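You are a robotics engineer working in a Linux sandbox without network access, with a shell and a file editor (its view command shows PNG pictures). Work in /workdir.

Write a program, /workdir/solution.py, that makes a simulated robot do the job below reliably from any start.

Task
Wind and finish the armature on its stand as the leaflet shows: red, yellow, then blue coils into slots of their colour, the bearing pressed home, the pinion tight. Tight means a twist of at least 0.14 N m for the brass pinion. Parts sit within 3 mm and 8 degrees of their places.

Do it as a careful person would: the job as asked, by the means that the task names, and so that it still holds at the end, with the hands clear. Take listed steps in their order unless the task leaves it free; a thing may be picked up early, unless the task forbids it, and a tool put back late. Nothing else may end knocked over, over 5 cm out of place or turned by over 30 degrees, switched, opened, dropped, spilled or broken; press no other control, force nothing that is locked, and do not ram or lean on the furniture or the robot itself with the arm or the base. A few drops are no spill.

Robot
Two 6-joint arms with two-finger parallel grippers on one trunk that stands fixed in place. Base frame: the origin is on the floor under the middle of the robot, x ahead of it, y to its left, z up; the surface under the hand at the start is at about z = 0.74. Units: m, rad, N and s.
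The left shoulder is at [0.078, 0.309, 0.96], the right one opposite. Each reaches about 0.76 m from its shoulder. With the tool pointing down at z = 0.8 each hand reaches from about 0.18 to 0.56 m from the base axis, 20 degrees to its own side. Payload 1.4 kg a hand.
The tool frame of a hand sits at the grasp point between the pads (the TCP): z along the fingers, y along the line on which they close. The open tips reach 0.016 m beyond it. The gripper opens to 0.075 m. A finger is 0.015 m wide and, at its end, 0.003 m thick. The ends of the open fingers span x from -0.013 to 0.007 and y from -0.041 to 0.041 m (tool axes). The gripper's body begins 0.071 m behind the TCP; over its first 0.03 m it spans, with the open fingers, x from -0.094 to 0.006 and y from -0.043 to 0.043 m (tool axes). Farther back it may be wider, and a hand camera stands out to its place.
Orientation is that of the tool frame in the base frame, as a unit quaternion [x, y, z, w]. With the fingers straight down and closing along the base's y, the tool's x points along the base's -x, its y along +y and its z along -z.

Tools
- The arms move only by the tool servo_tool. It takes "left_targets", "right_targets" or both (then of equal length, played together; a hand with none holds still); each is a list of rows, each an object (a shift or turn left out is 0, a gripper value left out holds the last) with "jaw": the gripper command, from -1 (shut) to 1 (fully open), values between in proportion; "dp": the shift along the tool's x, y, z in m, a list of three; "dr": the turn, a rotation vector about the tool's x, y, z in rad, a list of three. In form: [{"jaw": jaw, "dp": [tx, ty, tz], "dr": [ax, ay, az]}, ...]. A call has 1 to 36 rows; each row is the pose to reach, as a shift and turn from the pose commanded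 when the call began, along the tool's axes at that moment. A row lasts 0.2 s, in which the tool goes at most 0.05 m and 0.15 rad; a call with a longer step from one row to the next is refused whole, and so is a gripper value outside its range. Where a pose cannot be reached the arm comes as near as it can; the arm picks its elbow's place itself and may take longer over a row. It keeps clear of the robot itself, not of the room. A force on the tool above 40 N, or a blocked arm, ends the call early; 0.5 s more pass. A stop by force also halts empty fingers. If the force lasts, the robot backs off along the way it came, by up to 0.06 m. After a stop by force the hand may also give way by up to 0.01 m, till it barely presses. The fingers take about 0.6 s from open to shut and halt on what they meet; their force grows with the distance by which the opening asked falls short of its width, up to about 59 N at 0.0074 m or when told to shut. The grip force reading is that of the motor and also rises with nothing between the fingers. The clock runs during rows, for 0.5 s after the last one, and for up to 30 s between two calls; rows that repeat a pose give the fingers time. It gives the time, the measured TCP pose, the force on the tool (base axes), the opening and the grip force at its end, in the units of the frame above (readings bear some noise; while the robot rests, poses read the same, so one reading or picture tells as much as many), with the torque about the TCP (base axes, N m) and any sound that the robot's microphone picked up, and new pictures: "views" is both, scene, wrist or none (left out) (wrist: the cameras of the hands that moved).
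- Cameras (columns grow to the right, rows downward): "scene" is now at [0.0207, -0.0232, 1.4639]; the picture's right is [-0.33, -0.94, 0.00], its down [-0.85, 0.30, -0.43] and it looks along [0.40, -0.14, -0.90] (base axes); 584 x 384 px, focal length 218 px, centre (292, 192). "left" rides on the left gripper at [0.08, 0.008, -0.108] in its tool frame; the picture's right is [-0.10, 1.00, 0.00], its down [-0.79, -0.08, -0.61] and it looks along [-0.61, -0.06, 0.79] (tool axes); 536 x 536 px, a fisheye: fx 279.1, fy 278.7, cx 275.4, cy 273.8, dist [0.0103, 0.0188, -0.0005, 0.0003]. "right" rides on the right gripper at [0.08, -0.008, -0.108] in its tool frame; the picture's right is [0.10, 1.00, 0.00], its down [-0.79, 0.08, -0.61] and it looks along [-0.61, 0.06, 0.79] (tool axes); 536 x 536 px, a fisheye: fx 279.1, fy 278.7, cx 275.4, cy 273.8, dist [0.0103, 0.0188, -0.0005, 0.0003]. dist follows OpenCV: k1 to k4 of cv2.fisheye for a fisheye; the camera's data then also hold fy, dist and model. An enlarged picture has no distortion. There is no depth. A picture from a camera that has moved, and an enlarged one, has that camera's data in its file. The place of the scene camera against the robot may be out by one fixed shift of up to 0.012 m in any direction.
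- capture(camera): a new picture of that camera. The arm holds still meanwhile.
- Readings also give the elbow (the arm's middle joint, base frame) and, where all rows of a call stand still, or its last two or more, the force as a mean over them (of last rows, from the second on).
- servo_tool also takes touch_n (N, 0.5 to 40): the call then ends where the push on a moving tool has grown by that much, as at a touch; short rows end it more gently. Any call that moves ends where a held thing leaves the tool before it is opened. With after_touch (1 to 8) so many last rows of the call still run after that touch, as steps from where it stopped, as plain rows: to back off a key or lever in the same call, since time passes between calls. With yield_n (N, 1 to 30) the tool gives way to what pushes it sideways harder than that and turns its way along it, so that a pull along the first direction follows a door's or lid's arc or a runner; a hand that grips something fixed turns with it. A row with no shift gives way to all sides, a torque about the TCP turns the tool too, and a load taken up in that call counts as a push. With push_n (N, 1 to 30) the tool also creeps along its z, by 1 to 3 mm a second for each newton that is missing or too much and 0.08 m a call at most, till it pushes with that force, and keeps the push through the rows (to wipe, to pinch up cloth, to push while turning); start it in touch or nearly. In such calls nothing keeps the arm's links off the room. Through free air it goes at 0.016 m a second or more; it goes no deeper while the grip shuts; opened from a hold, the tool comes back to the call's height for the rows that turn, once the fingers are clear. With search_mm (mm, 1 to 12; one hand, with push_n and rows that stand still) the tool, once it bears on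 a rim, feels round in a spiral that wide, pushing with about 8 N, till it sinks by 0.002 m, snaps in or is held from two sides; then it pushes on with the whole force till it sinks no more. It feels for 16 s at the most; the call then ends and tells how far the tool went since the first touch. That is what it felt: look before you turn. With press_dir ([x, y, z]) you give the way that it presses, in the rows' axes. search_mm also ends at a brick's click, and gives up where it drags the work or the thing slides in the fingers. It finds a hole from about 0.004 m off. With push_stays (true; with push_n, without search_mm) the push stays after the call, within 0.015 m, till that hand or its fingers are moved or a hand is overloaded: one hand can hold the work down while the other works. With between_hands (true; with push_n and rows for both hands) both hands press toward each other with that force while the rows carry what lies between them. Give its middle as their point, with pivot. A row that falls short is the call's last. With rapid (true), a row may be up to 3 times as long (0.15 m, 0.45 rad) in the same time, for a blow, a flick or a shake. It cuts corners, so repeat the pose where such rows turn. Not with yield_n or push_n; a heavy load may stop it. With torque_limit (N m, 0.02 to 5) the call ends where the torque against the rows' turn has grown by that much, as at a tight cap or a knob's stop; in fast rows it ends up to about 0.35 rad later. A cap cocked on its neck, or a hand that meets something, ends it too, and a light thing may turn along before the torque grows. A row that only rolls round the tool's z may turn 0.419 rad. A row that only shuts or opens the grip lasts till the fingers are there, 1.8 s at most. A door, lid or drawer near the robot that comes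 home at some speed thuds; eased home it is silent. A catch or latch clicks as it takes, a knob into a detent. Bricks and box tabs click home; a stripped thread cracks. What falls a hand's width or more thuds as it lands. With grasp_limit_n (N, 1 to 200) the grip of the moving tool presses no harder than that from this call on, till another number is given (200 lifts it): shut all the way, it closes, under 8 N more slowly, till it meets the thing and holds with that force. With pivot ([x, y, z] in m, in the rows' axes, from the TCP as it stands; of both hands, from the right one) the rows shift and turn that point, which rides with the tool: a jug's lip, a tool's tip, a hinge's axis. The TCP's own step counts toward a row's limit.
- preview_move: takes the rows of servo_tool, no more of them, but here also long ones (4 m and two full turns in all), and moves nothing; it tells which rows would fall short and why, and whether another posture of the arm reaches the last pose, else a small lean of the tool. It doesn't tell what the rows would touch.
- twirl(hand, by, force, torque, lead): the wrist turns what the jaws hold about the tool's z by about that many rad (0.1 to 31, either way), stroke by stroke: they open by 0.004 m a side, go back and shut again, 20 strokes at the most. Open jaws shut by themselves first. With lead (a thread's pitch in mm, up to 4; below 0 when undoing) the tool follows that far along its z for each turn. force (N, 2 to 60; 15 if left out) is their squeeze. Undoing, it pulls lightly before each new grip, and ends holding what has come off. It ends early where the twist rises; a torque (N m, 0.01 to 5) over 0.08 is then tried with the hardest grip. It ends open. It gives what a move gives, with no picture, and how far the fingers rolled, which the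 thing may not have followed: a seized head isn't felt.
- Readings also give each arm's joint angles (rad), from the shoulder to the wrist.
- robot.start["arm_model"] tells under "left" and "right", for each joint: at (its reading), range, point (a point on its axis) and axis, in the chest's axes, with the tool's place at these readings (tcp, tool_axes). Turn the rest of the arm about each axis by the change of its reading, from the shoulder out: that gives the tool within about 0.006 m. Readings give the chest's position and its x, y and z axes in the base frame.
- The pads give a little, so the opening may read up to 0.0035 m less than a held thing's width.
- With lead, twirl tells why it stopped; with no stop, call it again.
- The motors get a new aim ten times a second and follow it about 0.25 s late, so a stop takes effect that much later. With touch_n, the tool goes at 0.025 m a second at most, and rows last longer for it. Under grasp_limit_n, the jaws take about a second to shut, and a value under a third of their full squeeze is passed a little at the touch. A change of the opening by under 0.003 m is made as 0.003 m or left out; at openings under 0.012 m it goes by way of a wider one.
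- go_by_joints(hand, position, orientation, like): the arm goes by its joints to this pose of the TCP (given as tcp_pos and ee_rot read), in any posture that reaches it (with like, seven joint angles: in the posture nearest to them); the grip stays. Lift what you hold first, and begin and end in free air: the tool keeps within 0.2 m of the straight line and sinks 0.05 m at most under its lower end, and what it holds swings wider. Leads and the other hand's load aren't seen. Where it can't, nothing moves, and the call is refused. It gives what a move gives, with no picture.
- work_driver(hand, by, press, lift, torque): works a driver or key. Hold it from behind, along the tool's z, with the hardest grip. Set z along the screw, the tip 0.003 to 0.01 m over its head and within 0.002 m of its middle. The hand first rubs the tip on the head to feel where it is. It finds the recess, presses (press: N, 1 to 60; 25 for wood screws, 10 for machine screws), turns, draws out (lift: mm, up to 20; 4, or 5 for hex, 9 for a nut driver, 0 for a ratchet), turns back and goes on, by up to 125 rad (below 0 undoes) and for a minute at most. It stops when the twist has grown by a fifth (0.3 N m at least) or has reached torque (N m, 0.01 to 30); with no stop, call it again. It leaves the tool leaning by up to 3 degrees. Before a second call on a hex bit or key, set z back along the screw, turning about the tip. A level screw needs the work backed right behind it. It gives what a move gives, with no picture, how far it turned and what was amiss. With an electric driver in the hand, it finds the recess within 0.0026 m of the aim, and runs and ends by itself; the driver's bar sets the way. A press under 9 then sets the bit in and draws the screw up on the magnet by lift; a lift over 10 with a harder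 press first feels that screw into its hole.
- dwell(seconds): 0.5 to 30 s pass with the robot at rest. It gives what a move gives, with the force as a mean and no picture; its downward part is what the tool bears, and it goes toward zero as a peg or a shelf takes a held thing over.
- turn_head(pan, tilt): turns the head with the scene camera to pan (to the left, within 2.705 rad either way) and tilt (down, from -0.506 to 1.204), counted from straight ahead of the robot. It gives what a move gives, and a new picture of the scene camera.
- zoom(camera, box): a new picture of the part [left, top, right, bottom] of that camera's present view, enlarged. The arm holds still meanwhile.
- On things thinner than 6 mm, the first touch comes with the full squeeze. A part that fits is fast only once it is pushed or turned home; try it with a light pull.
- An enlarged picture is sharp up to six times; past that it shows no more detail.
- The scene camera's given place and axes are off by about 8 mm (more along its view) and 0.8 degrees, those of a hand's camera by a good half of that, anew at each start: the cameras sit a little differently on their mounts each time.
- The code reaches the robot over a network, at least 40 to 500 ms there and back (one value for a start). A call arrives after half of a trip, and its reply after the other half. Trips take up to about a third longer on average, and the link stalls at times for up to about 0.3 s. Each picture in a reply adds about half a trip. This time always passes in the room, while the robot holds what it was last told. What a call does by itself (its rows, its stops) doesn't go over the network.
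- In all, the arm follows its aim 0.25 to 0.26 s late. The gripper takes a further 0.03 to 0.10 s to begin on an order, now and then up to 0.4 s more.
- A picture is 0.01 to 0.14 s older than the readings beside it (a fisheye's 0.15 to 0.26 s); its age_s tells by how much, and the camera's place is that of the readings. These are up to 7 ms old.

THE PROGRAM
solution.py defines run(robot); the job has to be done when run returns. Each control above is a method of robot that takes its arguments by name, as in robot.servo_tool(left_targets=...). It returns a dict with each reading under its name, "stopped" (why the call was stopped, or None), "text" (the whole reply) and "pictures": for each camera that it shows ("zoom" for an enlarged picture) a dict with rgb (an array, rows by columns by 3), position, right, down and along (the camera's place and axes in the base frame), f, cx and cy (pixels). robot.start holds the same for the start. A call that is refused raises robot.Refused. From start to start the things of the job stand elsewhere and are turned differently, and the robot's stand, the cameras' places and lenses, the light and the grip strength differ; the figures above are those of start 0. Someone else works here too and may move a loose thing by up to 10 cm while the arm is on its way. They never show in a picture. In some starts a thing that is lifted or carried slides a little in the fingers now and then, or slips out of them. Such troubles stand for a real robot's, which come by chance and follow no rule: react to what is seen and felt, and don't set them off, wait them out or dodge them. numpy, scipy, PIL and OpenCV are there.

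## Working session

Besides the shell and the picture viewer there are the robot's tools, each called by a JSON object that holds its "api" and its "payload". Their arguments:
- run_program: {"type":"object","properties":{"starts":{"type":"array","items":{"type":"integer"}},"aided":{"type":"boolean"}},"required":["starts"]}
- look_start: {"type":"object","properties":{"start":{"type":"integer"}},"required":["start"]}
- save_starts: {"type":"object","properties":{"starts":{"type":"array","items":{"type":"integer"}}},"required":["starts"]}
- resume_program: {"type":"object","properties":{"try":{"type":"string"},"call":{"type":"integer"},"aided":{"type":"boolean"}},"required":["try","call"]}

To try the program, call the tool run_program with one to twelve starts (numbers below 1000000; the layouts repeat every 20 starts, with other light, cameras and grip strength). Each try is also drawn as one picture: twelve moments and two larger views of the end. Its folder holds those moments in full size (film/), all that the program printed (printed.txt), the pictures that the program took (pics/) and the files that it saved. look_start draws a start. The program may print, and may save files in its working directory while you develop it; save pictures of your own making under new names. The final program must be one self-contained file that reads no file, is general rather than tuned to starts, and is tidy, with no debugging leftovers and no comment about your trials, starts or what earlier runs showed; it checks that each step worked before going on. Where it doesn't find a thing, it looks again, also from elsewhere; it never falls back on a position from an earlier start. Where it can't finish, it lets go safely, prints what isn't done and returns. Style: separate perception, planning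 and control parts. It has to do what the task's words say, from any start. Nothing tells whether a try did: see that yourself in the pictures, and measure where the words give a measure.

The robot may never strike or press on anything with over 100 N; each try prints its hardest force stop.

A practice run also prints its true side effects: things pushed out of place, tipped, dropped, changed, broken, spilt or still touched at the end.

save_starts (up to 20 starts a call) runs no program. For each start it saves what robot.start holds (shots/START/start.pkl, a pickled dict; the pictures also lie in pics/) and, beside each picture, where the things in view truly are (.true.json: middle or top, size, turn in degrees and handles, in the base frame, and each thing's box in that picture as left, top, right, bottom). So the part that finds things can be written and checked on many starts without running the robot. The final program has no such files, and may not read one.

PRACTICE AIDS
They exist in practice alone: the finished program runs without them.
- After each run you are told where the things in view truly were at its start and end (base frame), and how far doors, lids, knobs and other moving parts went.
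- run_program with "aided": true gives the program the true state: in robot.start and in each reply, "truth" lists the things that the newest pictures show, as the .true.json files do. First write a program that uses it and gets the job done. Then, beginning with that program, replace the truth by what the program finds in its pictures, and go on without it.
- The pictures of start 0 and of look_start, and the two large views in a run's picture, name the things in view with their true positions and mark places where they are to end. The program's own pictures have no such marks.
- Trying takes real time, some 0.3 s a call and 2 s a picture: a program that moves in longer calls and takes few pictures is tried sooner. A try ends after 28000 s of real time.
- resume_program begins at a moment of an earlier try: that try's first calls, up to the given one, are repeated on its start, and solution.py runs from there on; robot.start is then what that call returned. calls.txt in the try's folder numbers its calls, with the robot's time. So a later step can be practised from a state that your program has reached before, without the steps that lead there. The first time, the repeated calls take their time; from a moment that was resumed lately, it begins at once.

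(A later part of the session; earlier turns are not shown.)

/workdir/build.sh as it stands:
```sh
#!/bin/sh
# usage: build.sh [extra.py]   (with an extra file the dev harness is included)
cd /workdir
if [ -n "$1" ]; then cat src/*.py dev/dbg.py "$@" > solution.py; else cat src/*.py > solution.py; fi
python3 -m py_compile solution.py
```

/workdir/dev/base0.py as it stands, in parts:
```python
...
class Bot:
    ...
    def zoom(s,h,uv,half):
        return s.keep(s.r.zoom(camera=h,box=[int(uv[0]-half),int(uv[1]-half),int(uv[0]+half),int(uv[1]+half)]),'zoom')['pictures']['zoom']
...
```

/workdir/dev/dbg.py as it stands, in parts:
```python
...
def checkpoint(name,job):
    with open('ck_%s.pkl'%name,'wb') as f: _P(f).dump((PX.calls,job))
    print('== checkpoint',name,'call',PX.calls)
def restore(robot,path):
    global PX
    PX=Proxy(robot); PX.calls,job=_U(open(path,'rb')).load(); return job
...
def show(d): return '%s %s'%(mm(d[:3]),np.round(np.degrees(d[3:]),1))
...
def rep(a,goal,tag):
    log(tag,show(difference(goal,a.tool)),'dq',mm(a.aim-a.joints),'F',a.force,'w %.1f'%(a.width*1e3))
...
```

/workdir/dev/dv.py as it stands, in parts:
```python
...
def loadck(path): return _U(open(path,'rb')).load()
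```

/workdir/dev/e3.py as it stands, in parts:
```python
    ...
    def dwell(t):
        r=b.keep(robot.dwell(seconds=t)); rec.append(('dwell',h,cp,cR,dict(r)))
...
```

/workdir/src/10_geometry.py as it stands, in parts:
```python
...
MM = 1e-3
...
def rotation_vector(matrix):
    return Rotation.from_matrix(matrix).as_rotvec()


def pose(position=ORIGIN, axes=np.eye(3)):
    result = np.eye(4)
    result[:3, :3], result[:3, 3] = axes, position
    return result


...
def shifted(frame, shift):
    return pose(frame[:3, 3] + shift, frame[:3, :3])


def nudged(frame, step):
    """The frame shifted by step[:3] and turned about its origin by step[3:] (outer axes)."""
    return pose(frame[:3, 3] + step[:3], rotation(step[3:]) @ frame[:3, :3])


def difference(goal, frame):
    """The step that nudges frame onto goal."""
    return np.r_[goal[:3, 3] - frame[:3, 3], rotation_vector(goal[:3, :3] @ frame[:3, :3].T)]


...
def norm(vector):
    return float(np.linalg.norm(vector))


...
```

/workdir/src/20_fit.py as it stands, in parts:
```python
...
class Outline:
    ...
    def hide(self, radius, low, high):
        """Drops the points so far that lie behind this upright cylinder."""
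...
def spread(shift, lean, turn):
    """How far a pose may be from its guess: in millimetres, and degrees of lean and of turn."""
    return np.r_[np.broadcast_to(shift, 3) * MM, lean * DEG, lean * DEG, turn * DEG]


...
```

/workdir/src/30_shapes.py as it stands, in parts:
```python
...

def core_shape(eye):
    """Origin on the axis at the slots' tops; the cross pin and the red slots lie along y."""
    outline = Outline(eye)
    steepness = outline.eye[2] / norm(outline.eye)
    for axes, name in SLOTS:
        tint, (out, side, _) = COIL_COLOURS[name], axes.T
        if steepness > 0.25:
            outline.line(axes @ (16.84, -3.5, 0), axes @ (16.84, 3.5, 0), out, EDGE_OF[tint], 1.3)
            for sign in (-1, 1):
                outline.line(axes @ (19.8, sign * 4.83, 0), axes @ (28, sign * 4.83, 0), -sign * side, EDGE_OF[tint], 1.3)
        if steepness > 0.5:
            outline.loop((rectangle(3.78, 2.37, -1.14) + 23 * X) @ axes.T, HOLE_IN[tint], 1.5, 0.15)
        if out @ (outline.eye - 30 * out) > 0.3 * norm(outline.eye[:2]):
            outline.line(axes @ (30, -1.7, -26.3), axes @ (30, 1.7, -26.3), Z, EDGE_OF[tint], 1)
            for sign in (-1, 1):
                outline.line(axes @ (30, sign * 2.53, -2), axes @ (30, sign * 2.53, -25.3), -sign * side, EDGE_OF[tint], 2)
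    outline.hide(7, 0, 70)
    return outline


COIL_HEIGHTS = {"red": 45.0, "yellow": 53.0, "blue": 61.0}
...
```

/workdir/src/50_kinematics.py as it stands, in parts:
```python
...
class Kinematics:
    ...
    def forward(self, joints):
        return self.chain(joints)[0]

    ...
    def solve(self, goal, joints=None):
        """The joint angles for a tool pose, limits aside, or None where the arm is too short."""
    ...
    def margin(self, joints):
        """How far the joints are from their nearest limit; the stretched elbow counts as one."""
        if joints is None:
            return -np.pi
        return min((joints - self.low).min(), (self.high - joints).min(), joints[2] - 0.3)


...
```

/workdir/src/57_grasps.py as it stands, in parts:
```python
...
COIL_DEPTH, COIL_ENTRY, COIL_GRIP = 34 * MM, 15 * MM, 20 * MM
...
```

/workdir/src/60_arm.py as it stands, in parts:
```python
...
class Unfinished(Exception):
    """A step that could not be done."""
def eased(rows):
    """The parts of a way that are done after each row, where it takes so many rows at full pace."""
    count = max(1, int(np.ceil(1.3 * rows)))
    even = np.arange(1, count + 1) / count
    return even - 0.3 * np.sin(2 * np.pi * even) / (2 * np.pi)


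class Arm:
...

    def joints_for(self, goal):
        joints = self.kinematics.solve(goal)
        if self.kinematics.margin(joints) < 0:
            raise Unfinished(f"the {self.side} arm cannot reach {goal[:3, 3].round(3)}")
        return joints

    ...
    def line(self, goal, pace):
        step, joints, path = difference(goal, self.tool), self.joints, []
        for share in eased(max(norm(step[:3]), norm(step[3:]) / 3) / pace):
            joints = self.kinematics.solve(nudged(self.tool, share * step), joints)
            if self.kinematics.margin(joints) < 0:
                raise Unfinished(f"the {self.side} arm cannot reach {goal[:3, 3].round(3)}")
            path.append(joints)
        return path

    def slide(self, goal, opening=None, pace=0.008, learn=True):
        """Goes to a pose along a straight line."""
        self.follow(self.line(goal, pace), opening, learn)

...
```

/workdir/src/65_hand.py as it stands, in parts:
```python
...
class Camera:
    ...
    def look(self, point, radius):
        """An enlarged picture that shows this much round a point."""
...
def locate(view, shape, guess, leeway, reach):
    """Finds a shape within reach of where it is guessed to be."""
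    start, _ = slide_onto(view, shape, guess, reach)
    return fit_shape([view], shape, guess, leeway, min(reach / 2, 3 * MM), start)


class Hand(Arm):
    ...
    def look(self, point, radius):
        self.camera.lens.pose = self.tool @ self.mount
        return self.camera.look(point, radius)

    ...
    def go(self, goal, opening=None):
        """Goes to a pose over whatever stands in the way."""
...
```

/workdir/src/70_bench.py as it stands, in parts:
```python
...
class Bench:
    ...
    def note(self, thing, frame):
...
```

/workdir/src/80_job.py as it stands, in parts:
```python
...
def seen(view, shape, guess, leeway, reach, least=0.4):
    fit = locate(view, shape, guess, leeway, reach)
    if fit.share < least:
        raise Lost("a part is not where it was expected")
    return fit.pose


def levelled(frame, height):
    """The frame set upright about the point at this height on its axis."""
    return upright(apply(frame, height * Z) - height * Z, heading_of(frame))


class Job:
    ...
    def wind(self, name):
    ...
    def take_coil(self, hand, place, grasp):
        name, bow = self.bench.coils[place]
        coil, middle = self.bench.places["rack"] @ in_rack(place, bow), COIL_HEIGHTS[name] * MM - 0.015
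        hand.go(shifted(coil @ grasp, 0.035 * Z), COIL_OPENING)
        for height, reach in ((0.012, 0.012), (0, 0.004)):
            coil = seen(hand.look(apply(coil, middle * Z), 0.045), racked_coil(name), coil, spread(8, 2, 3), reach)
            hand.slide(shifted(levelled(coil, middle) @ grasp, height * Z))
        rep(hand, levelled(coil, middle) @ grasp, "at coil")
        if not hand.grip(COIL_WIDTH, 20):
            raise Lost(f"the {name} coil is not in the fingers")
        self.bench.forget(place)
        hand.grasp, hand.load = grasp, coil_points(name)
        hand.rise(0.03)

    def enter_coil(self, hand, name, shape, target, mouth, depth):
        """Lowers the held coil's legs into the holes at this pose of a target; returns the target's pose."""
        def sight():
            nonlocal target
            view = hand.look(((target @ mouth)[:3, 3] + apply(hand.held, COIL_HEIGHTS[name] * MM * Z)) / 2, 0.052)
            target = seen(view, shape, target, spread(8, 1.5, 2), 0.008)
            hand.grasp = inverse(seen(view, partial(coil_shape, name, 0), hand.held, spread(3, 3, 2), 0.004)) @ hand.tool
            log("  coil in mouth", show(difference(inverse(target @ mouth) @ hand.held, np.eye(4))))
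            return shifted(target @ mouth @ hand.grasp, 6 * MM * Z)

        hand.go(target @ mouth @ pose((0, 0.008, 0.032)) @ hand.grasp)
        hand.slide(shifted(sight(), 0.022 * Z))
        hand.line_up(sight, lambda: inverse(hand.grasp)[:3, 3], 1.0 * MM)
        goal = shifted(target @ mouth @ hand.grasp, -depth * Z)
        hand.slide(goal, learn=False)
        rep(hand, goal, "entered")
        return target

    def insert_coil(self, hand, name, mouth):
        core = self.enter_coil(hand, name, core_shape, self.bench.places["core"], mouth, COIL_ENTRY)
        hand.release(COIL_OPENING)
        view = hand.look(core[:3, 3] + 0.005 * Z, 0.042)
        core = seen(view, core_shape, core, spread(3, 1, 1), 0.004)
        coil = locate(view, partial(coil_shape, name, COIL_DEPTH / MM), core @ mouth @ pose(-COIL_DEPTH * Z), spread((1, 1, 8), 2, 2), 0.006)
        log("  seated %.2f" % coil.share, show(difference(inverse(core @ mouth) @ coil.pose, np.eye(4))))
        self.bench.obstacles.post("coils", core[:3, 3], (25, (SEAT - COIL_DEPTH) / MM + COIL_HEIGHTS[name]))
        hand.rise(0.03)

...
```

View /workdir/view/a.png

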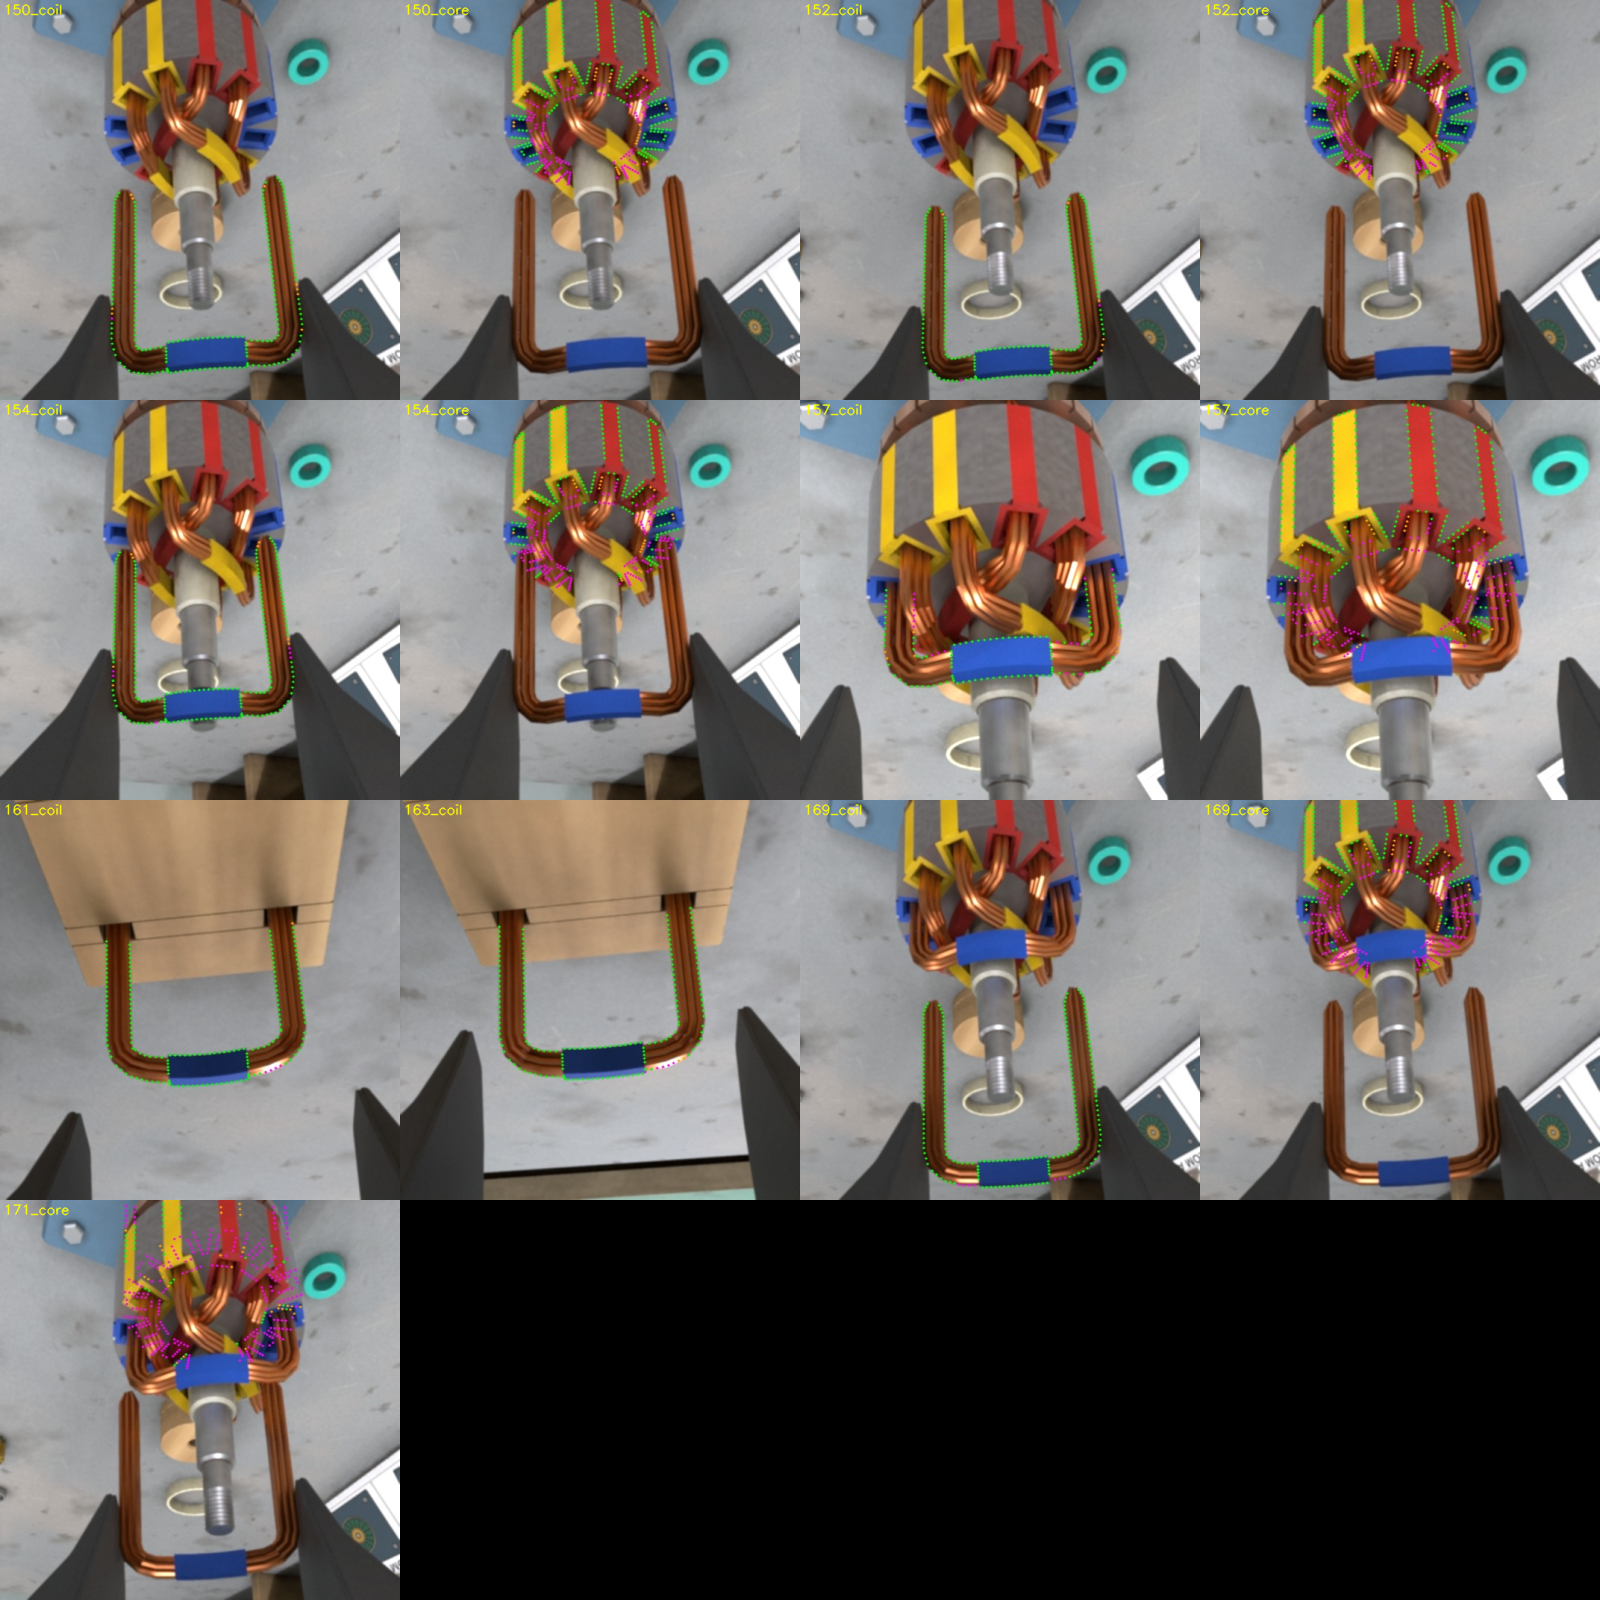

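```bash
cd /workdir && cat > dev/t.py <<'EOF'
exec(open('/workdir/dev/dv.py').read())
for f in sorted(glob.glob('runs/017_start0/fits/*_core.pkl')+glob.glob('runs/017_start0/fits/*_stand.pkl')):
    vp,call,shape,guess,lee,reach,fp=loadck(f); print(os.path.basename(f)[:-4],np.round(fp[:3,3]*1e3,1),np.round(np.degrees(rotation_vector(fp[:3,:3])),1))
f=open('runs/017_start0/moves.pkl','rb')
while True:
    try: call,side,q0,path,q1,leads,w,learn,aim=pickle.load(f)
    except EOFError: break
    if call>145: print(call,side,np.round((path[-1]-q0)*1e3),np.round((q1-path[-1])*1e3),np.round(np.degrees(q1)))
EOF
python3 dev/t.py
```

```text
018_stand [465.4 -91.5 744.3] [ 4.1 -1.8 -1.6]
024_stand [453.2 -98.3 743. ] [ 1.1  0.8 -2.7]
026_core [ 529.3 -265.   838.6] [-0.2  0.3 19.4]
028_core [ 525.3 -264.6  841. ] [-0.2  0.3 19.5]
030_core [ 525.6 -264.5  841. ] [-0.2  0.3 19.5]
035_stand [ 452.2 -103.5  743.6] [ 0.7 -0.5 -0.7]
036_core [ 449.7 -102.2  892.9] [-0.4  1.2 -0.2]
038_stand [ 452.2 -103.5  743.7] [ 0.8 -0.4 -0.7]
039_core [ 450.7 -103.2  889.1] [-0.4  0.8 -0.7]
043_core [ 451.5 -103.3  846.5] [ 0.2  0.1 -0.3]
053_core [ 452.5 -104.3  846. ] [ 0.3 -0.1 -0.5]
055_core [ 452.2 -103.2  846.2] [ 0.4 -0.1 -0.3]
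057_core [ 452.1 -103.1  846.3] [ 0.4 -0.1 -0.3]
059_core [ 451.9 -103.   846.3] [ 0.4 -0.1 -0.3]
062_core [ 451.9 -102.9  846.1] [ 0.3 -0.1 -0.3]
074_core [ 453.  -107.1  849.7] [-0.3 -0.4 -0.1]
076_core [ 454.8 -107.   849.6] [-0.2 -0.4  0. ]
078_core [ 453.1 -107.2  849.4] [-0.2 -0.4 -0.1]
081_core [ 452.2 -107.4  849.2] [-0.2 -0.4 -0. ]
093_core [ 451.2 -103.3  845.5] [ 0.3  0.3 -0.2]
095_core [ 452.1 -104.   845.2] [ 0.4  0.4 -0.3]
097_core [ 452.2 -103.5  845.1] [ 0.3  0.4 -0.2]
099_core [ 452.1 -103.1  845.2] [ 0.4  0.3 -0.2]
102_core [ 452.2 -103.3  845.2] [ 0.3  0.4 -0.2]
132_core [ 451.6 -103.7  844.9] [ 0.3  0.4 -0.2]
134_core [ 451.3 -103.3  845.2] [ 0.3  0.4 -0.2]
136_core [ 451.8 -103.1  845.3] [ 0.3  0.3 -0.2]
139_core [ 451.6 -102.9  845.4] [ 0.3  0.3 -0.2]
150_core [ 452.6 -106.3  847.3] [-0.2 -0.2  0. ]
152_core [ 453.1 -107.7  848.6] [-0.3 -0.3 -0.2]
154_core [ 452.4 -107.6  848. ] [-0.2 -0.2 -0.1]
157_core [ 451.9 -107.4  848.1] [-0.1 -0.2 -0.1]
169_core [ 455.9 -110.4  850.2] [-0.5 -0.2 -0.1]
171_core [ 463.  -109.5  858.1] [-0.2 -2.2  2.6]
146 left [ -1.  21.  11. -29.  -4.   2.] [ 1.  4. -3.  7. -3. -2.] [  7.  47.  81.  51.  61. -86.]
148 left [  0. -46. -44.  91.   0.   0.] [ 0.  3. -9.  5.  0.  0.] [  7.  44.  78.  56.  61. -86.]
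149 left [ 648.   60. -492.  -54.  402. 1207.] [ 1. -4.  5. -5. -0. -2.] [ 44.  47.  50.  53.  85. -17.]
151 left [  12.  150. -271.  164.   17.   15.] [ -2. -16.   3. -15.   0.  -0.] [ 44.  55.  35.  61.  86. -16.]
153 left [  2. -11. 133. -97.  -2.  -1.] [-1.  1. -1.  2. -3.  3.] [ 44.  54.  43.  56.  85. -16.]
155 left [  2.  -8.  99. -89.   4.  -2.] [-1. -5.  2. -1. -1. -2.] [ 45.  54.  48.  51.  85. -16.]
158 left [   0.   20. -157.  137.    0.    0.] [-1. -1. 15. -6.  0. -2.] [ 44.  55.  40.  58.  85. -16.]
160 left [-500.  -69.  421.  310.  676. 2124.] [ 2.  5.  6. -2. -1. -4.] [ 16.  51.  65.  76. 124. 105.]
162 left [ -4.  12.  64. -94.   4. -17.] [ 1.  8. -7.  7.  3.  2.] [ 16.  52.  68.  71. 124. 104.]
164 left [ -3.  12.  21. -39.  -4.   3.] [ 1.  5.  1. -3. -3. -0.] [ 16.  53.  69.  68. 124. 104.]
166 left [ -0. -40. -50.  90.   0.  -0.] [ 0.  2. -5.  2. -0. -2.] [ 16.  51.  66.  74. 124. 104.]
168 left [  504.   197.  -756.  -137.  -684. -2103.] [ 1. -1. 12. -9.  8. -5.] [ 45.  62.  24.  65.  85. -16.]
170 left [  -5. -161.  326. -215.  -20.   17.] [  2. -28.  48. -39.   6.  -3.] [ 45.  51.  45.  51.  85. -16.]
```

View /workdir/runs/017_start0/film.png

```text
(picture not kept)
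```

```bash
cd /workdir && ls runs/017_start0/pics | tail -4; ls runs/017_start0/film; python3 - <<'EOF'
import cv2,glob,numpy as np
fs=sorted(glob.glob('/workdir/runs/017_start0/pics/*zoom.png'))[-2:]
ims=[cv2.convertScaleAbs(cv2.imread(f),alpha=1.4)[::-1,::-1] for f in fs]
cv2.imwrite('/workdir/view/a.png',np.hstack(ims))
EOF
cat > dev/t.py <<'EOF'
exec(open('/workdir/dev/dv.py').read())
class J: pass
class Job: pass
_,j=loadck('runs/017_start0/ck_yellow.pkl'); K=j.left.kinematics
f=open('runs/017_start0/moves.pkl','rb')
while True:
    try: call,side,q0,path,q1,leads,w,learn,aim=pickle.load(f)
    except EOFError: break
    if call>148: print(call,side,np.round(K.forward(q1)[:3,3]*1e3,1),np.round(difference(K.forward(q1),K.forward(path[-1]))*1e3,1),np.round((aim-q1)*1e3),len(path))
EOF
python3 dev/t.py
```

```text
206_zoom.json
206_zoom.png
208_zoom.json
208_zoom.png
00_0s.png
01_23s.png
02_39s.png
03_68s.png
04_85s.png
05_110s.png
06_135s.png
07_184s.png
08_217s.png
09_279s.png
10_338s.png
11_416s.png
149 left [442.3 -85.7 934. ] [-0.1 -0.6  0.9 -2.6 -4.1 -3.1] [  1.   1. -13.   5.   7.   9.] 21
151 left [449.4 -97.1 938.5] [  3.1  -1.6   9.1 -19.5 -20.4   1.7] [  4.  13. -10.  15.   6.   6.] 3
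153 left [446.5 -96.4 908.4] [-0.2  0.2 -0.3 -1.6  4.9  2.4] [ 3. -3. -7. -0. 10.  3.] 5
155 left [446.6 -96.6 889.2] [ 0.5  0.1  2.1 -2.9 -3.7 -1.5] [  3.   3. -10.   3.   7.   9.] 4
158 left [445.7 -95.2 915.8] [-0.7  1.2 -3.6  5.5  4.3 -0.8] [  3.  -0. -23.   8.   6.   8.] 5
160 left [493.  232.9 833. ] [-2.1 -0.5 -3.4  1.5 10.3 -5. ] [  0.  -6. -14.   4.   7.  10.] 40
162 left [493.7 235.1 810.4] [-0.6  0.1 -1.5  4.9  6.   0.2] [ 0. -9. -3. -6.  3.  4.] 4
164 left [493.7 234.7 796.8] [-0.8 -0.8 -2.8 -1.8  4.4 -0.8] [ 1. -7. -9.  3.  9.  6.] 2
166 left [494.8 234.4 827.5] [ 0.7 -0.4  0.4 -0.8 -0.3 -1.8] [ 1. -3. -3. -1.  7.  8.] 5
168 left [ 457.  -109.   930.2] [ 0.9  0.4 -2.8  7.7 -5.3 -1.5] [  1.  -1. -20.  10.  -1.  11.] 43
170 left [ 454.9 -108.9  933.6] [  0.2  -0.6   3.   -9.6 -19.2  -1.9] [ -1.  27. -56.  42.   1.  10.] 4
```

View /workdir/view/a.png

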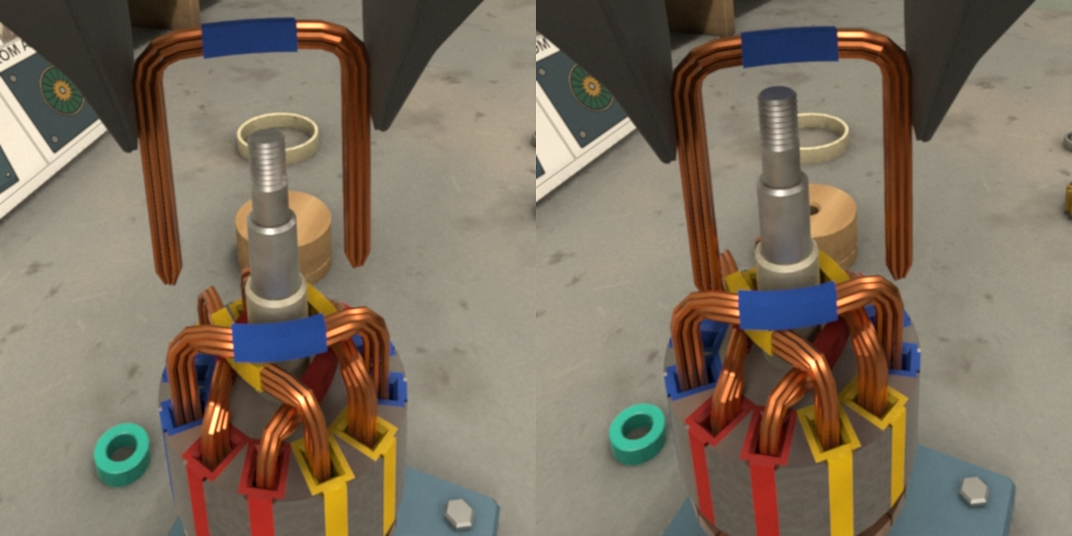

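```bash
cd /workdir && cat > dev/nop.py <<'EOF'
def run(robot):
    for k in range(2):
        r=robot.dwell(seconds=1); print(r['left_tcp_pos'],r['left_joint angles'],r['left_force'])
EOF
./build.sh dev/nop.py
```

```text
(no output)
```

{"api": "resume_program", "payload": {"try": "017_start0", "call": 169}}

```text
start 0: the program ran to its end; ended at 417 s after 2 calls; force stops 0; side effects: wind blue2 is still touched; picture: runs/018_start0/film.png
truly, at the start (base frame, m): unwound core middle [0.53, -0.26, 0.828], turned -70.0 degrees; red sleeved coil middle [0.495, 0.038, 0.768], turned 0.0 degrees; red sleeved coil middle [0.495, 0.08, 0.768], turned 0.0 degrees; yellow sleeved coil middle [0.495, 0.122, 0.772], turned 0.0 degrees; yellow sleeved coil middle [0.495, 0.164, 0.772], turned 0.0 degrees; blue sleeved coil middle [0.495, 0.206, 0.776], turned 0.0 degrees; blue sleeved coil middle [0.495, 0.248, 0.776], turned 0.0 degrees; binding band middle [0.587, -0.376, 0.746], turned -82.0 degrees; shaft collar middle [0.541, -0.127, 0.744], turned -74.0 degrees; cooling fan middle [0.365, -0.255, 0.745], turned -73.0 degrees; ball bearing middle [0.405, -0.44, 0.744], turned -118.0 degrees; brass pinion middle [0.394, -0.352, 0.749], turned -117.0 degrees
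truly, at the end (base frame, m): unwound core middle [0.455, -0.1, 0.832], turned -90.0 degrees; red sleeved coil middle [0.463, -0.101, 0.834], turned -89.0 degrees; red sleeved coil middle [0.447, -0.1, 0.834], turned 90.0 degrees; yellow sleeved coil middle [0.46, -0.093, 0.838], turned -30.0 degrees; yellow sleeved coil middle [0.452, -0.108, 0.838], turned 151.0 degrees; blue sleeved coil middle [0.451, -0.093, 0.842], turned 30.0 degrees; blue sleeved coil middle [0.461, -0.107, 0.904], turned -150.0 degrees; binding band middle [0.587, -0.376, 0.746], turned -82.0 degrees; shaft collar middle [0.541, -0.127, 0.744], turned -74.0 degrees; cooling fan middle [0.365, -0.255, 0.745], turned -73.0 degrees; ball bearing middle [0.405, -0.44, 0.744], turned -118.0 degrees; brass pinion middle [0.394, -0.352, 0.749], turned -117.0 degrees; leaflet middle [0.801, -0.17, 0.873], turned -84.0 degrees
[0.4668, -0.1032, 0.9305] [0.78, 1.086, 0.0, 0.408, 1.141, 1.491, -0.288] [0.7, 0.2, -1.0]
[0.4668, -0.1032, 0.9306] [0.78, 1.086, 0.0, 0.408, 1.141, 1.491, -0.288] [-0.2, 0.1, -1.0]
```

{"api": "resume_program", "payload": {"try": "017_start0", "call": 170}}

```text
start 0: the program ran to its end; ended at 419 s after 2 calls; force stops 0; side effects: wind blue2 is still touched; picture: runs/019_start0/film.png
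truly, at the start (base frame, m): unwound core middle [0.53, -0.26, 0.828], turned -70.0 degrees; red sleeved coil middle [0.495, 0.038, 0.768], turned 0.0 degrees; red sleeved coil middle [0.495, 0.08, 0.768], turned 0.0 degrees; yellow sleeved coil middle [0.495, 0.122, 0.772], turned 0.0 degrees; yellow sleeved coil middle [0.495, 0.164, 0.772], turned 0.0 degrees; blue sleeved coil middle [0.495, 0.206, 0.776], turned 0.0 degrees; blue sleeved coil middle [0.495, 0.248, 0.776], turned 0.0 degrees; binding band middle [0.587, -0.376, 0.746], turned -82.0 degrees; shaft collar middle [0.541, -0.127, 0.744], turned -74.0 degrees; cooling fan middle [0.365, -0.255, 0.745], turned -73.0 degrees; ball bearing middle [0.405, -0.44, 0.744], turned -118.0 degrees; brass pinion middle [0.394, -0.352, 0.749], turned -117.0 degrees
truly, at the end (base frame, m): unwound core middle [0.453, -0.096, 0.833], turned -90.0 degrees; red sleeved coil middle [0.46, -0.097, 0.835], turned -90.0 degrees; red sleeved coil middle [0.444, -0.096, 0.834], turned 90.0 degrees; yellow sleeved coil middle [0.457, -0.089, 0.838], turned -30.0 degrees; yellow sleeved coil middle [0.449, -0.103, 0.839], turned 150.0 degrees; blue sleeved coil middle [0.449, -0.088, 0.842], turned 30.0 degrees; blue sleeved coil middle [0.463, -0.112, 0.916], turned -150.0 degrees; binding band middle [0.587, -0.376, 0.746], turned -82.0 degrees; shaft collar middle [0.541, -0.127, 0.744], turned -74.0 degrees; cooling fan middle [0.365, -0.255, 0.745], turned -73.0 degrees; ball bearing middle [0.405, -0.44, 0.744], turned -118.0 degrees; brass pinion middle [0.394, -0.352, 0.749], turned -117.0 degrees; leaflet middle [0.801, -0.17, 0.873], turned -84.0 degrees
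[0.4652, -0.1041, 0.9387] [0.777, 0.899, 0.0, 0.757, 0.906, 1.477, -0.274] [-7.7, 8.2, -3.8]
[0.4653, -0.1042, 0.9388] [0.777, 0.899, 0.0, 0.756, 0.906, 1.477, -0.274] [-8.5, 8.1, -3.8]
```

```bash
cd /workdir && cat > dev/e14.py <<'EOF'
def run(robot):
    j=restore(robot,'/workdir/runs/017_start0/ck_yellow.pkl'); L=j.left
    r=robot.dwell(seconds=1); L.note(r); print(r['text'][:600])
    core=j.bench.places['core']
    v=j.bench.camera.look(core[:3,3]+0.04*Z,0.09); cv2.imwrite('a.png',np.clip(v.rgb*1.3,0,255)[...,::-1])
    v=L.look(core[:3,3]+0.0*Z,0.11); cv2.imwrite('b.png',np.clip(v.rgb*1.3,0,255)[::-1,::-1,::-1])
    f=locate(v,core_shape,core,spread(15,5,5),0.02); print(f.share,show(difference(f.pose,core)))
EOF
./build.sh dev/e14.py
```

```text
(no output)
```

{"api": "resume_program", "payload": {"try": "017_start0", "call": 170}}

```text
start 0: the program ran to its end; ended at 419 s after 3 calls; force stops 0; side effects: wind blue2 is still touched; picture: runs/020_start0/film.png
truly, at the start (base frame, m): unwound core middle [0.53, -0.26, 0.828], turned -70.0 degrees; red sleeved coil middle [0.495, 0.038, 0.768], turned 0.0 degrees; red sleeved coil middle [0.495, 0.08, 0.768], turned 0.0 degrees; yellow sleeved coil middle [0.495, 0.122, 0.772], turned 0.0 degrees; yellow sleeved coil middle [0.495, 0.164, 0.772], turned 0.0 degrees; blue sleeved coil middle [0.495, 0.206, 0.776], turned 0.0 degrees; blue sleeved coil middle [0.495, 0.248, 0.776], turned 0.0 degrees; binding band middle [0.587, -0.376, 0.746], turned -82.0 degrees; shaft collar middle [0.541, -0.127, 0.744], turned -74.0 degrees; cooling fan middle [0.365, -0.255, 0.745], turned -73.0 degrees; ball bearing middle [0.405, -0.44, 0.744], turned -118.0 degrees; brass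 pinion middle [0.394, -0.352, 0.749], turned -117.0 degrees
truly, at the end (base frame, m): unwound core middle [0.453, -0.096, 0.833], turned -90.0 degrees; red sleeved coil middle [0.46, -0.097, 0.835], turned -90.0 degrees; red sleeved coil middle [0.444, -0.096, 0.834], turned 90.0 degrees; yellow sleeved coil middle [0.457, -0.089, 0.838], turned -30.0 degrees; yellow sleeved coil middle [0.449, -0.103, 0.839], turned 150.0 degrees; blue sleeved coil middle [0.449, -0.088, 0.842], turned 30.0 degrees; blue sleeved coil middle [0.462, -0.112, 0.916], turned -150.0 degrees; binding band middle [0.587, -0.376, 0.746], turned -82.0 degrees; shaft collar middle [0.541, -0.127, 0.744], turned -74.0 degrees; cooling fan middle [0.365, -0.255, 0.745], turned -73.0 degrees; ball bearing middle [0.405, -0.44, 0.744], turned -118.0 degrees; brass pinion middle [0.394, -0.352, 0.749], turned -117.0 degrees; leaflet middle [0.801, -0.17, 0.873], turned -84.0 degrees
clock: 417.2
left_tcp_pos: [0.4652, -0.1041, 0.9387]
left_ee_rot: [0.492, 0.821, -0.115, 0.265]
left_force: [-7.7, 8.2, -3.8]
left_mean force: [-8.11, 7.77, -3.46]
left_torque: [-0.04, -0.09, -0.06]
left_width: 0.0506
left_finger_force: 16.5
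left_joint angles: [0.777, 0.899, 0.0, 0.757, 0.906, 1.477, -0.274]
left_elbow: [0.2218, 0.1409, 1.124]
right_tcp_pos: [0.2288, -0.4974, 1.0053]
right_ee_rot: [0.397, 0.913, -0.032, 0.088]
right_force: [0.3, 0.4, -0.3]
right_mean force: [-0.66, 0.25, -0.16]
right_torque: [0.01, -0.03, 0.04]
right_width: 0.075
right_finger_force: 0.0
right_joint angles: [-0
[ WARN:0@4.065] global loadsave.cpp:1063 imwrite_ Unsupported depth image for selected encoder is fallbacked to CV_8U.
0.26265060240963856 [-2.5  2.9  3.6] [-3.  -2.  -0.1]
```

```bash
cd /workdir && python3 - <<'EOF'
import cv2,numpy as np
a=cv2.imread('runs/020_start0/a.png'); b=cv2.imread('runs/020_start0/b.png')
a=cv2.resize(a,None,fx=536/a.shape[0],fy=536/a.shape[0])
cv2.imwrite('view/a.png',np.hstack([a,b]))
EOF
```

```text
(no output)
```

View /workdir/view/a.png

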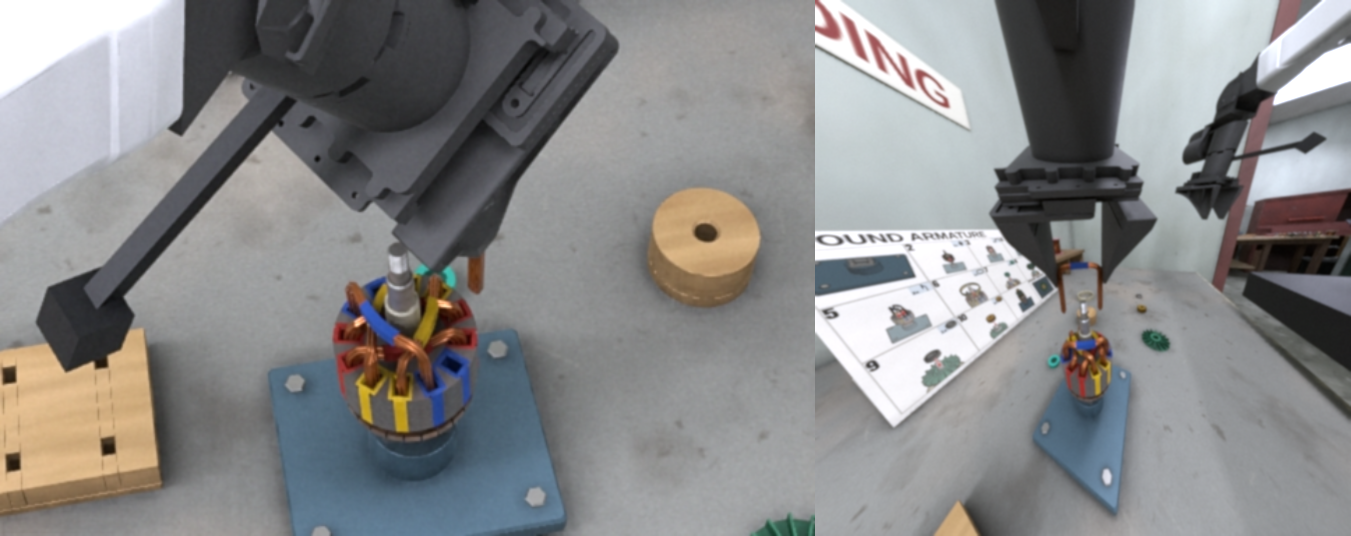

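```bash
cd /workdir && python3 - <<'EOF'
s=open('src/60_arm.py').read()
s=s.replace('''    count = max(1, int(np.ceil(1.3 * rows)))
    even = np.arange(1, count + 1) / count
    return even - 0.3 * np.sin(2 * np.pi * even) / (2 * np.pi)''','''    count = max(1, int(np.ceil(1.5 * rows)))
    even = np.arange(1, count + 1) / count
    return even - 0.7 * np.sin(2 * np.pi * even) / (2 * np.pi)''')
s=s.replace('''        step, joints, path = difference(goal, self.tool), self.joints, []
        for share in eased(max(norm(step[:3]), norm(step[3:]) / 3) / pace):
''','''        step, joints, path = difference(goal, self.tool), self.joints, []
        swing = np.abs(self.joints_for(goal) - joints)[:4].max()
        for share in eased(max(norm(step[:3]), norm(step[3:]) / 3, swing / 3.5) / pace):
''')
s=s.replace('''    def joints_for(self, goal):
        joints = self.kinematics.solve(goal)
        if self.kinematics.margin(joints) < 0:''','''    def joints_for(self, goal, joints=None):
        joints = self.kinematics.solve(goal, joints)
        if self.kinematics.margin(joints) < 0:''')
s=s.replace('''            joints = self.kinematics.solve(nudged(self.tool, share * step), joints)
            if self.kinematics.margin(joints) < 0:
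                raise Unfinished(f"the {self.side} arm cannot reach {goal[:3, 3].round(3)}")
            path.append(joints)
''','''            joints = self.joints_for(nudged(self.tool, share * step), joints)
            path.append(joints)
''')
open('src/60_arm.py','w').write(s)
s=open('src/50_kinematics.py').read()
s=s.replace("joints[2] - 0.3)","0.55 * (joints[2] - 0.3))")
open('src/50_kinematics.py','w').write(s)
s=open('src/30_shapes.py').read()
s=s.replace('''def core_shape(eye):
    """Origin on the axis at the slots' tops; the cross pin and the red slots lie along y."""''','''def core_shape(eye, heads=0.0):
    """Origin on the axis at the slots' tops; the cross pin and the red slots lie along y. Coils stand out by heads."""''')
s=s.replace('''    outline.hide(7, 0, 70)
    return outline''','''    outline.hide(7, 0, 70)
    if heads:
        outline.hide(20, -2, heads - 3)
    return outline''')
open('src/30_shapes.py','w').write(s)
s=open('src/80_job.py').read()
s=s.replace("hand.slide(shifted(levelled(coil, middle) @ grasp, height * Z))","hand.slide(shifted(coil @ grasp, height * Z))")
s=s.replace('rep(hand, levelled(coil, middle) @ grasp, "at coil")','rep(hand, coil @ grasp, "at coil")')
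s=s.replace("spread(8, 2, 3), reach)","spread(8, 3, 3), reach)")
s=s.replace('''        core = self.enter_coil(hand, name, core_shape, self.bench.places["core"], mouth, COIL_ENTRY)
''','''        shape = partial(core_shape, heads=COIL_HEIGHTS[name] - COIL_DEPTH / MM)
        core = self.enter_coil(hand, name, shape, self.bench.places["core"], mouth, COIL_ENTRY)
''').replace("core = seen(view, core_shape, core, spread(3, 1, 1), 0.004)","core = seen(view, shape, core, spread(3, 1, 1), 0.004)")
s=s.replace('''        hand.go(target @ mouth @ pose((0, 0.008, 0.032)) @ hand.grasp)
        hand.slide(shifted(sight(), 0.022 * Z))
''','''        hand.go(target @ mouth @ pose((0, 0.008, 0.036)) @ hand.grasp)
        hand.slide(shifted(sight(), 0.018 * Z))
''')
open('src/80_job.py','w').write(s)
EOF
cat > dev/e15.py <<'EOF'
def run(robot):
    j=restore(robot,'/workdir/runs/017_start0/ck_yellow.pkl')
    j.wind('blue'); checkpoint('blue',j)
EOF
./build.sh dev/e15.py
```

```text
(no output)
```

{"api": "resume_program", "payload": {"try": "017_start0", "call": 140}}

```text
start 0: the program crashed; ended at 418 s after 31 calls; force stops 0; side effects: wind blue2 is still touched; picture: runs/021_start0/film.png
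truly, at the start (base frame, m): unwound core middle [0.53, -0.26, 0.828], turned -70.0 degrees; red sleeved coil middle [0.495, 0.038, 0.768], turned 0.0 degrees; red sleeved coil middle [0.495, 0.08, 0.768], turned 0.0 degrees; yellow sleeved coil middle [0.495, 0.122, 0.772], turned 0.0 degrees; yellow sleeved coil middle [0.495, 0.164, 0.772], turned 0.0 degrees; blue sleeved coil middle [0.495, 0.206, 0.776], turned 0.0 degrees; blue sleeved coil middle [0.495, 0.248, 0.776], turned 0.0 degrees; binding band middle [0.587, -0.376, 0.746], turned -82.0 degrees; shaft collar middle [0.541, -0.127, 0.744], turned -74.0 degrees; cooling fan middle [0.365, -0.255, 0.745], turned -73.0 degrees; ball bearing middle [0.405, -0.44, 0.744], turned -118.0 degrees; brass pinion middle [0.394, -0.352, 0.749], turned -117.0 degrees
truly, at the end (base frame, m): unwound core middle [0.455, -0.1, 0.832], turned -90.0 degrees; red sleeved coil middle [0.463, -0.101, 0.834], turned -89.0 degrees; red sleeved coil middle [0.447, -0.1, 0.834], turned 90.0 degrees; yellow sleeved coil middle [0.46, -0.093, 0.838], turned -30.0 degrees; yellow sleeved coil middle [0.452, -0.108, 0.838], turned 151.0 degrees; blue sleeved coil middle [0.451, -0.093, 0.842], turned 31.0 degrees; blue sleeved coil middle [0.497, 0.248, 0.807], turned 0.0 degrees; binding band middle [0.587, -0.376, 0.746], turned -82.0 degrees; shaft collar middle [0.541, -0.127, 0.744], turned -74.0 degrees; cooling fan middle [0.365, -0.255, 0.745], turned -73.0 degrees; ball bearing middle [0.405, -0.44, 0.744], turned -118.0 degrees; brass pinion middle [0.394, -0.352, 0.749], turned -117.0 degrees; large white wire reel middle [0.885, 0.32, 0.905], turned -40.0 degrees
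[140] --- blue 4 None 0 left 36 -2.8
[147] at coil [0.3 0.  0.8] [ 0.  -0.1 -0.1] dq [ 1.7 -3.5 -9.8  3.2  7.1  4.8] F [ 0.  -0.2 -0.6] w 63.0
[151]   coil in mouth [ 2.8  9.4 38.8] [-0.  -0.3 -0.5]
[153]   coil in mouth [ 2.3  0.2 22.7] [ 0.1 -0.2  0.1]
[155]   coil in mouth [0.8 0.4 9.1] [-0.2 -0.1  0.1]
[157]   coil in mouth [ 1.7 -2.8 10.3] [-0.9 -0.2  0.1]
[159]   coil in mouth [0.5 0.5 6.7] [-0.   0.   0.1]
[160] entered [-0.1 -0.1  0.2] [ 0.1  0.  -0.1] dq [  1.8  -2.1 -11.1   2.5   5.9   5. ] F [-3.   3.7 -1.2] w 50.6
[162]   seated 0.86 [  0.5  -0.7 -34. ] [-2.2 -0.   0.3]
[163] --- blue 5 None 0 left 32 -12.2
[169] at coil [-1.5  1.  -0.1] [0.2 0.1 0.1] dq [ 1.3 -8.  -1.1 -1.3  9.5  8.6] F [ 1.6 -0.8 -0.5] w 63.6
Traceback (most recent call last):
  File "solution.py", line 1500, in run
    j.wind('blue'); checkpoint('blue',j)
    ~~~~~~^^^^^^^^
  File "solution.py", line 1385, in wind
    self.insert_coil(hand, name, mouths.pop(k))
    ~~~~~~~~~~~~~~~~^^^^^^^^^^^^^^^^^^^^^^^^^^^
  File "solution.py", line 1421, in insert_coil
    core = self.enter_coil(hand, name, shape, self.bench.places["core"], mouth, COIL_ENTRY)
  File "solution.py", line 1411, in enter_coil
    hand.go(target @ mouth @ pose((0, 0.008, 0.036)) @ hand.grasp)
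    ~~~~~~~^^^^^^^^^^^^^^^^^^^^^^^^^^^^^^^^^^^^^^^^^^^^^^^^^^^^^^^
  File "solution.py", line 1166, in go
    route = plan_route(self.kinematics, self.joints, self.joints_for(goal), points, self.obstacles)
                                                     ~~~~~~~~~~~~~~~^^^^^^
  File "solution.py", line 1070, in joints_for
    raise Unfinished(f"the {self.side} arm cannot reach {goal[:3, 3].round(3)}")
<run_path>.Unfinished: the left arm cannot reach [ 0.46 -0.11  0.94]
```

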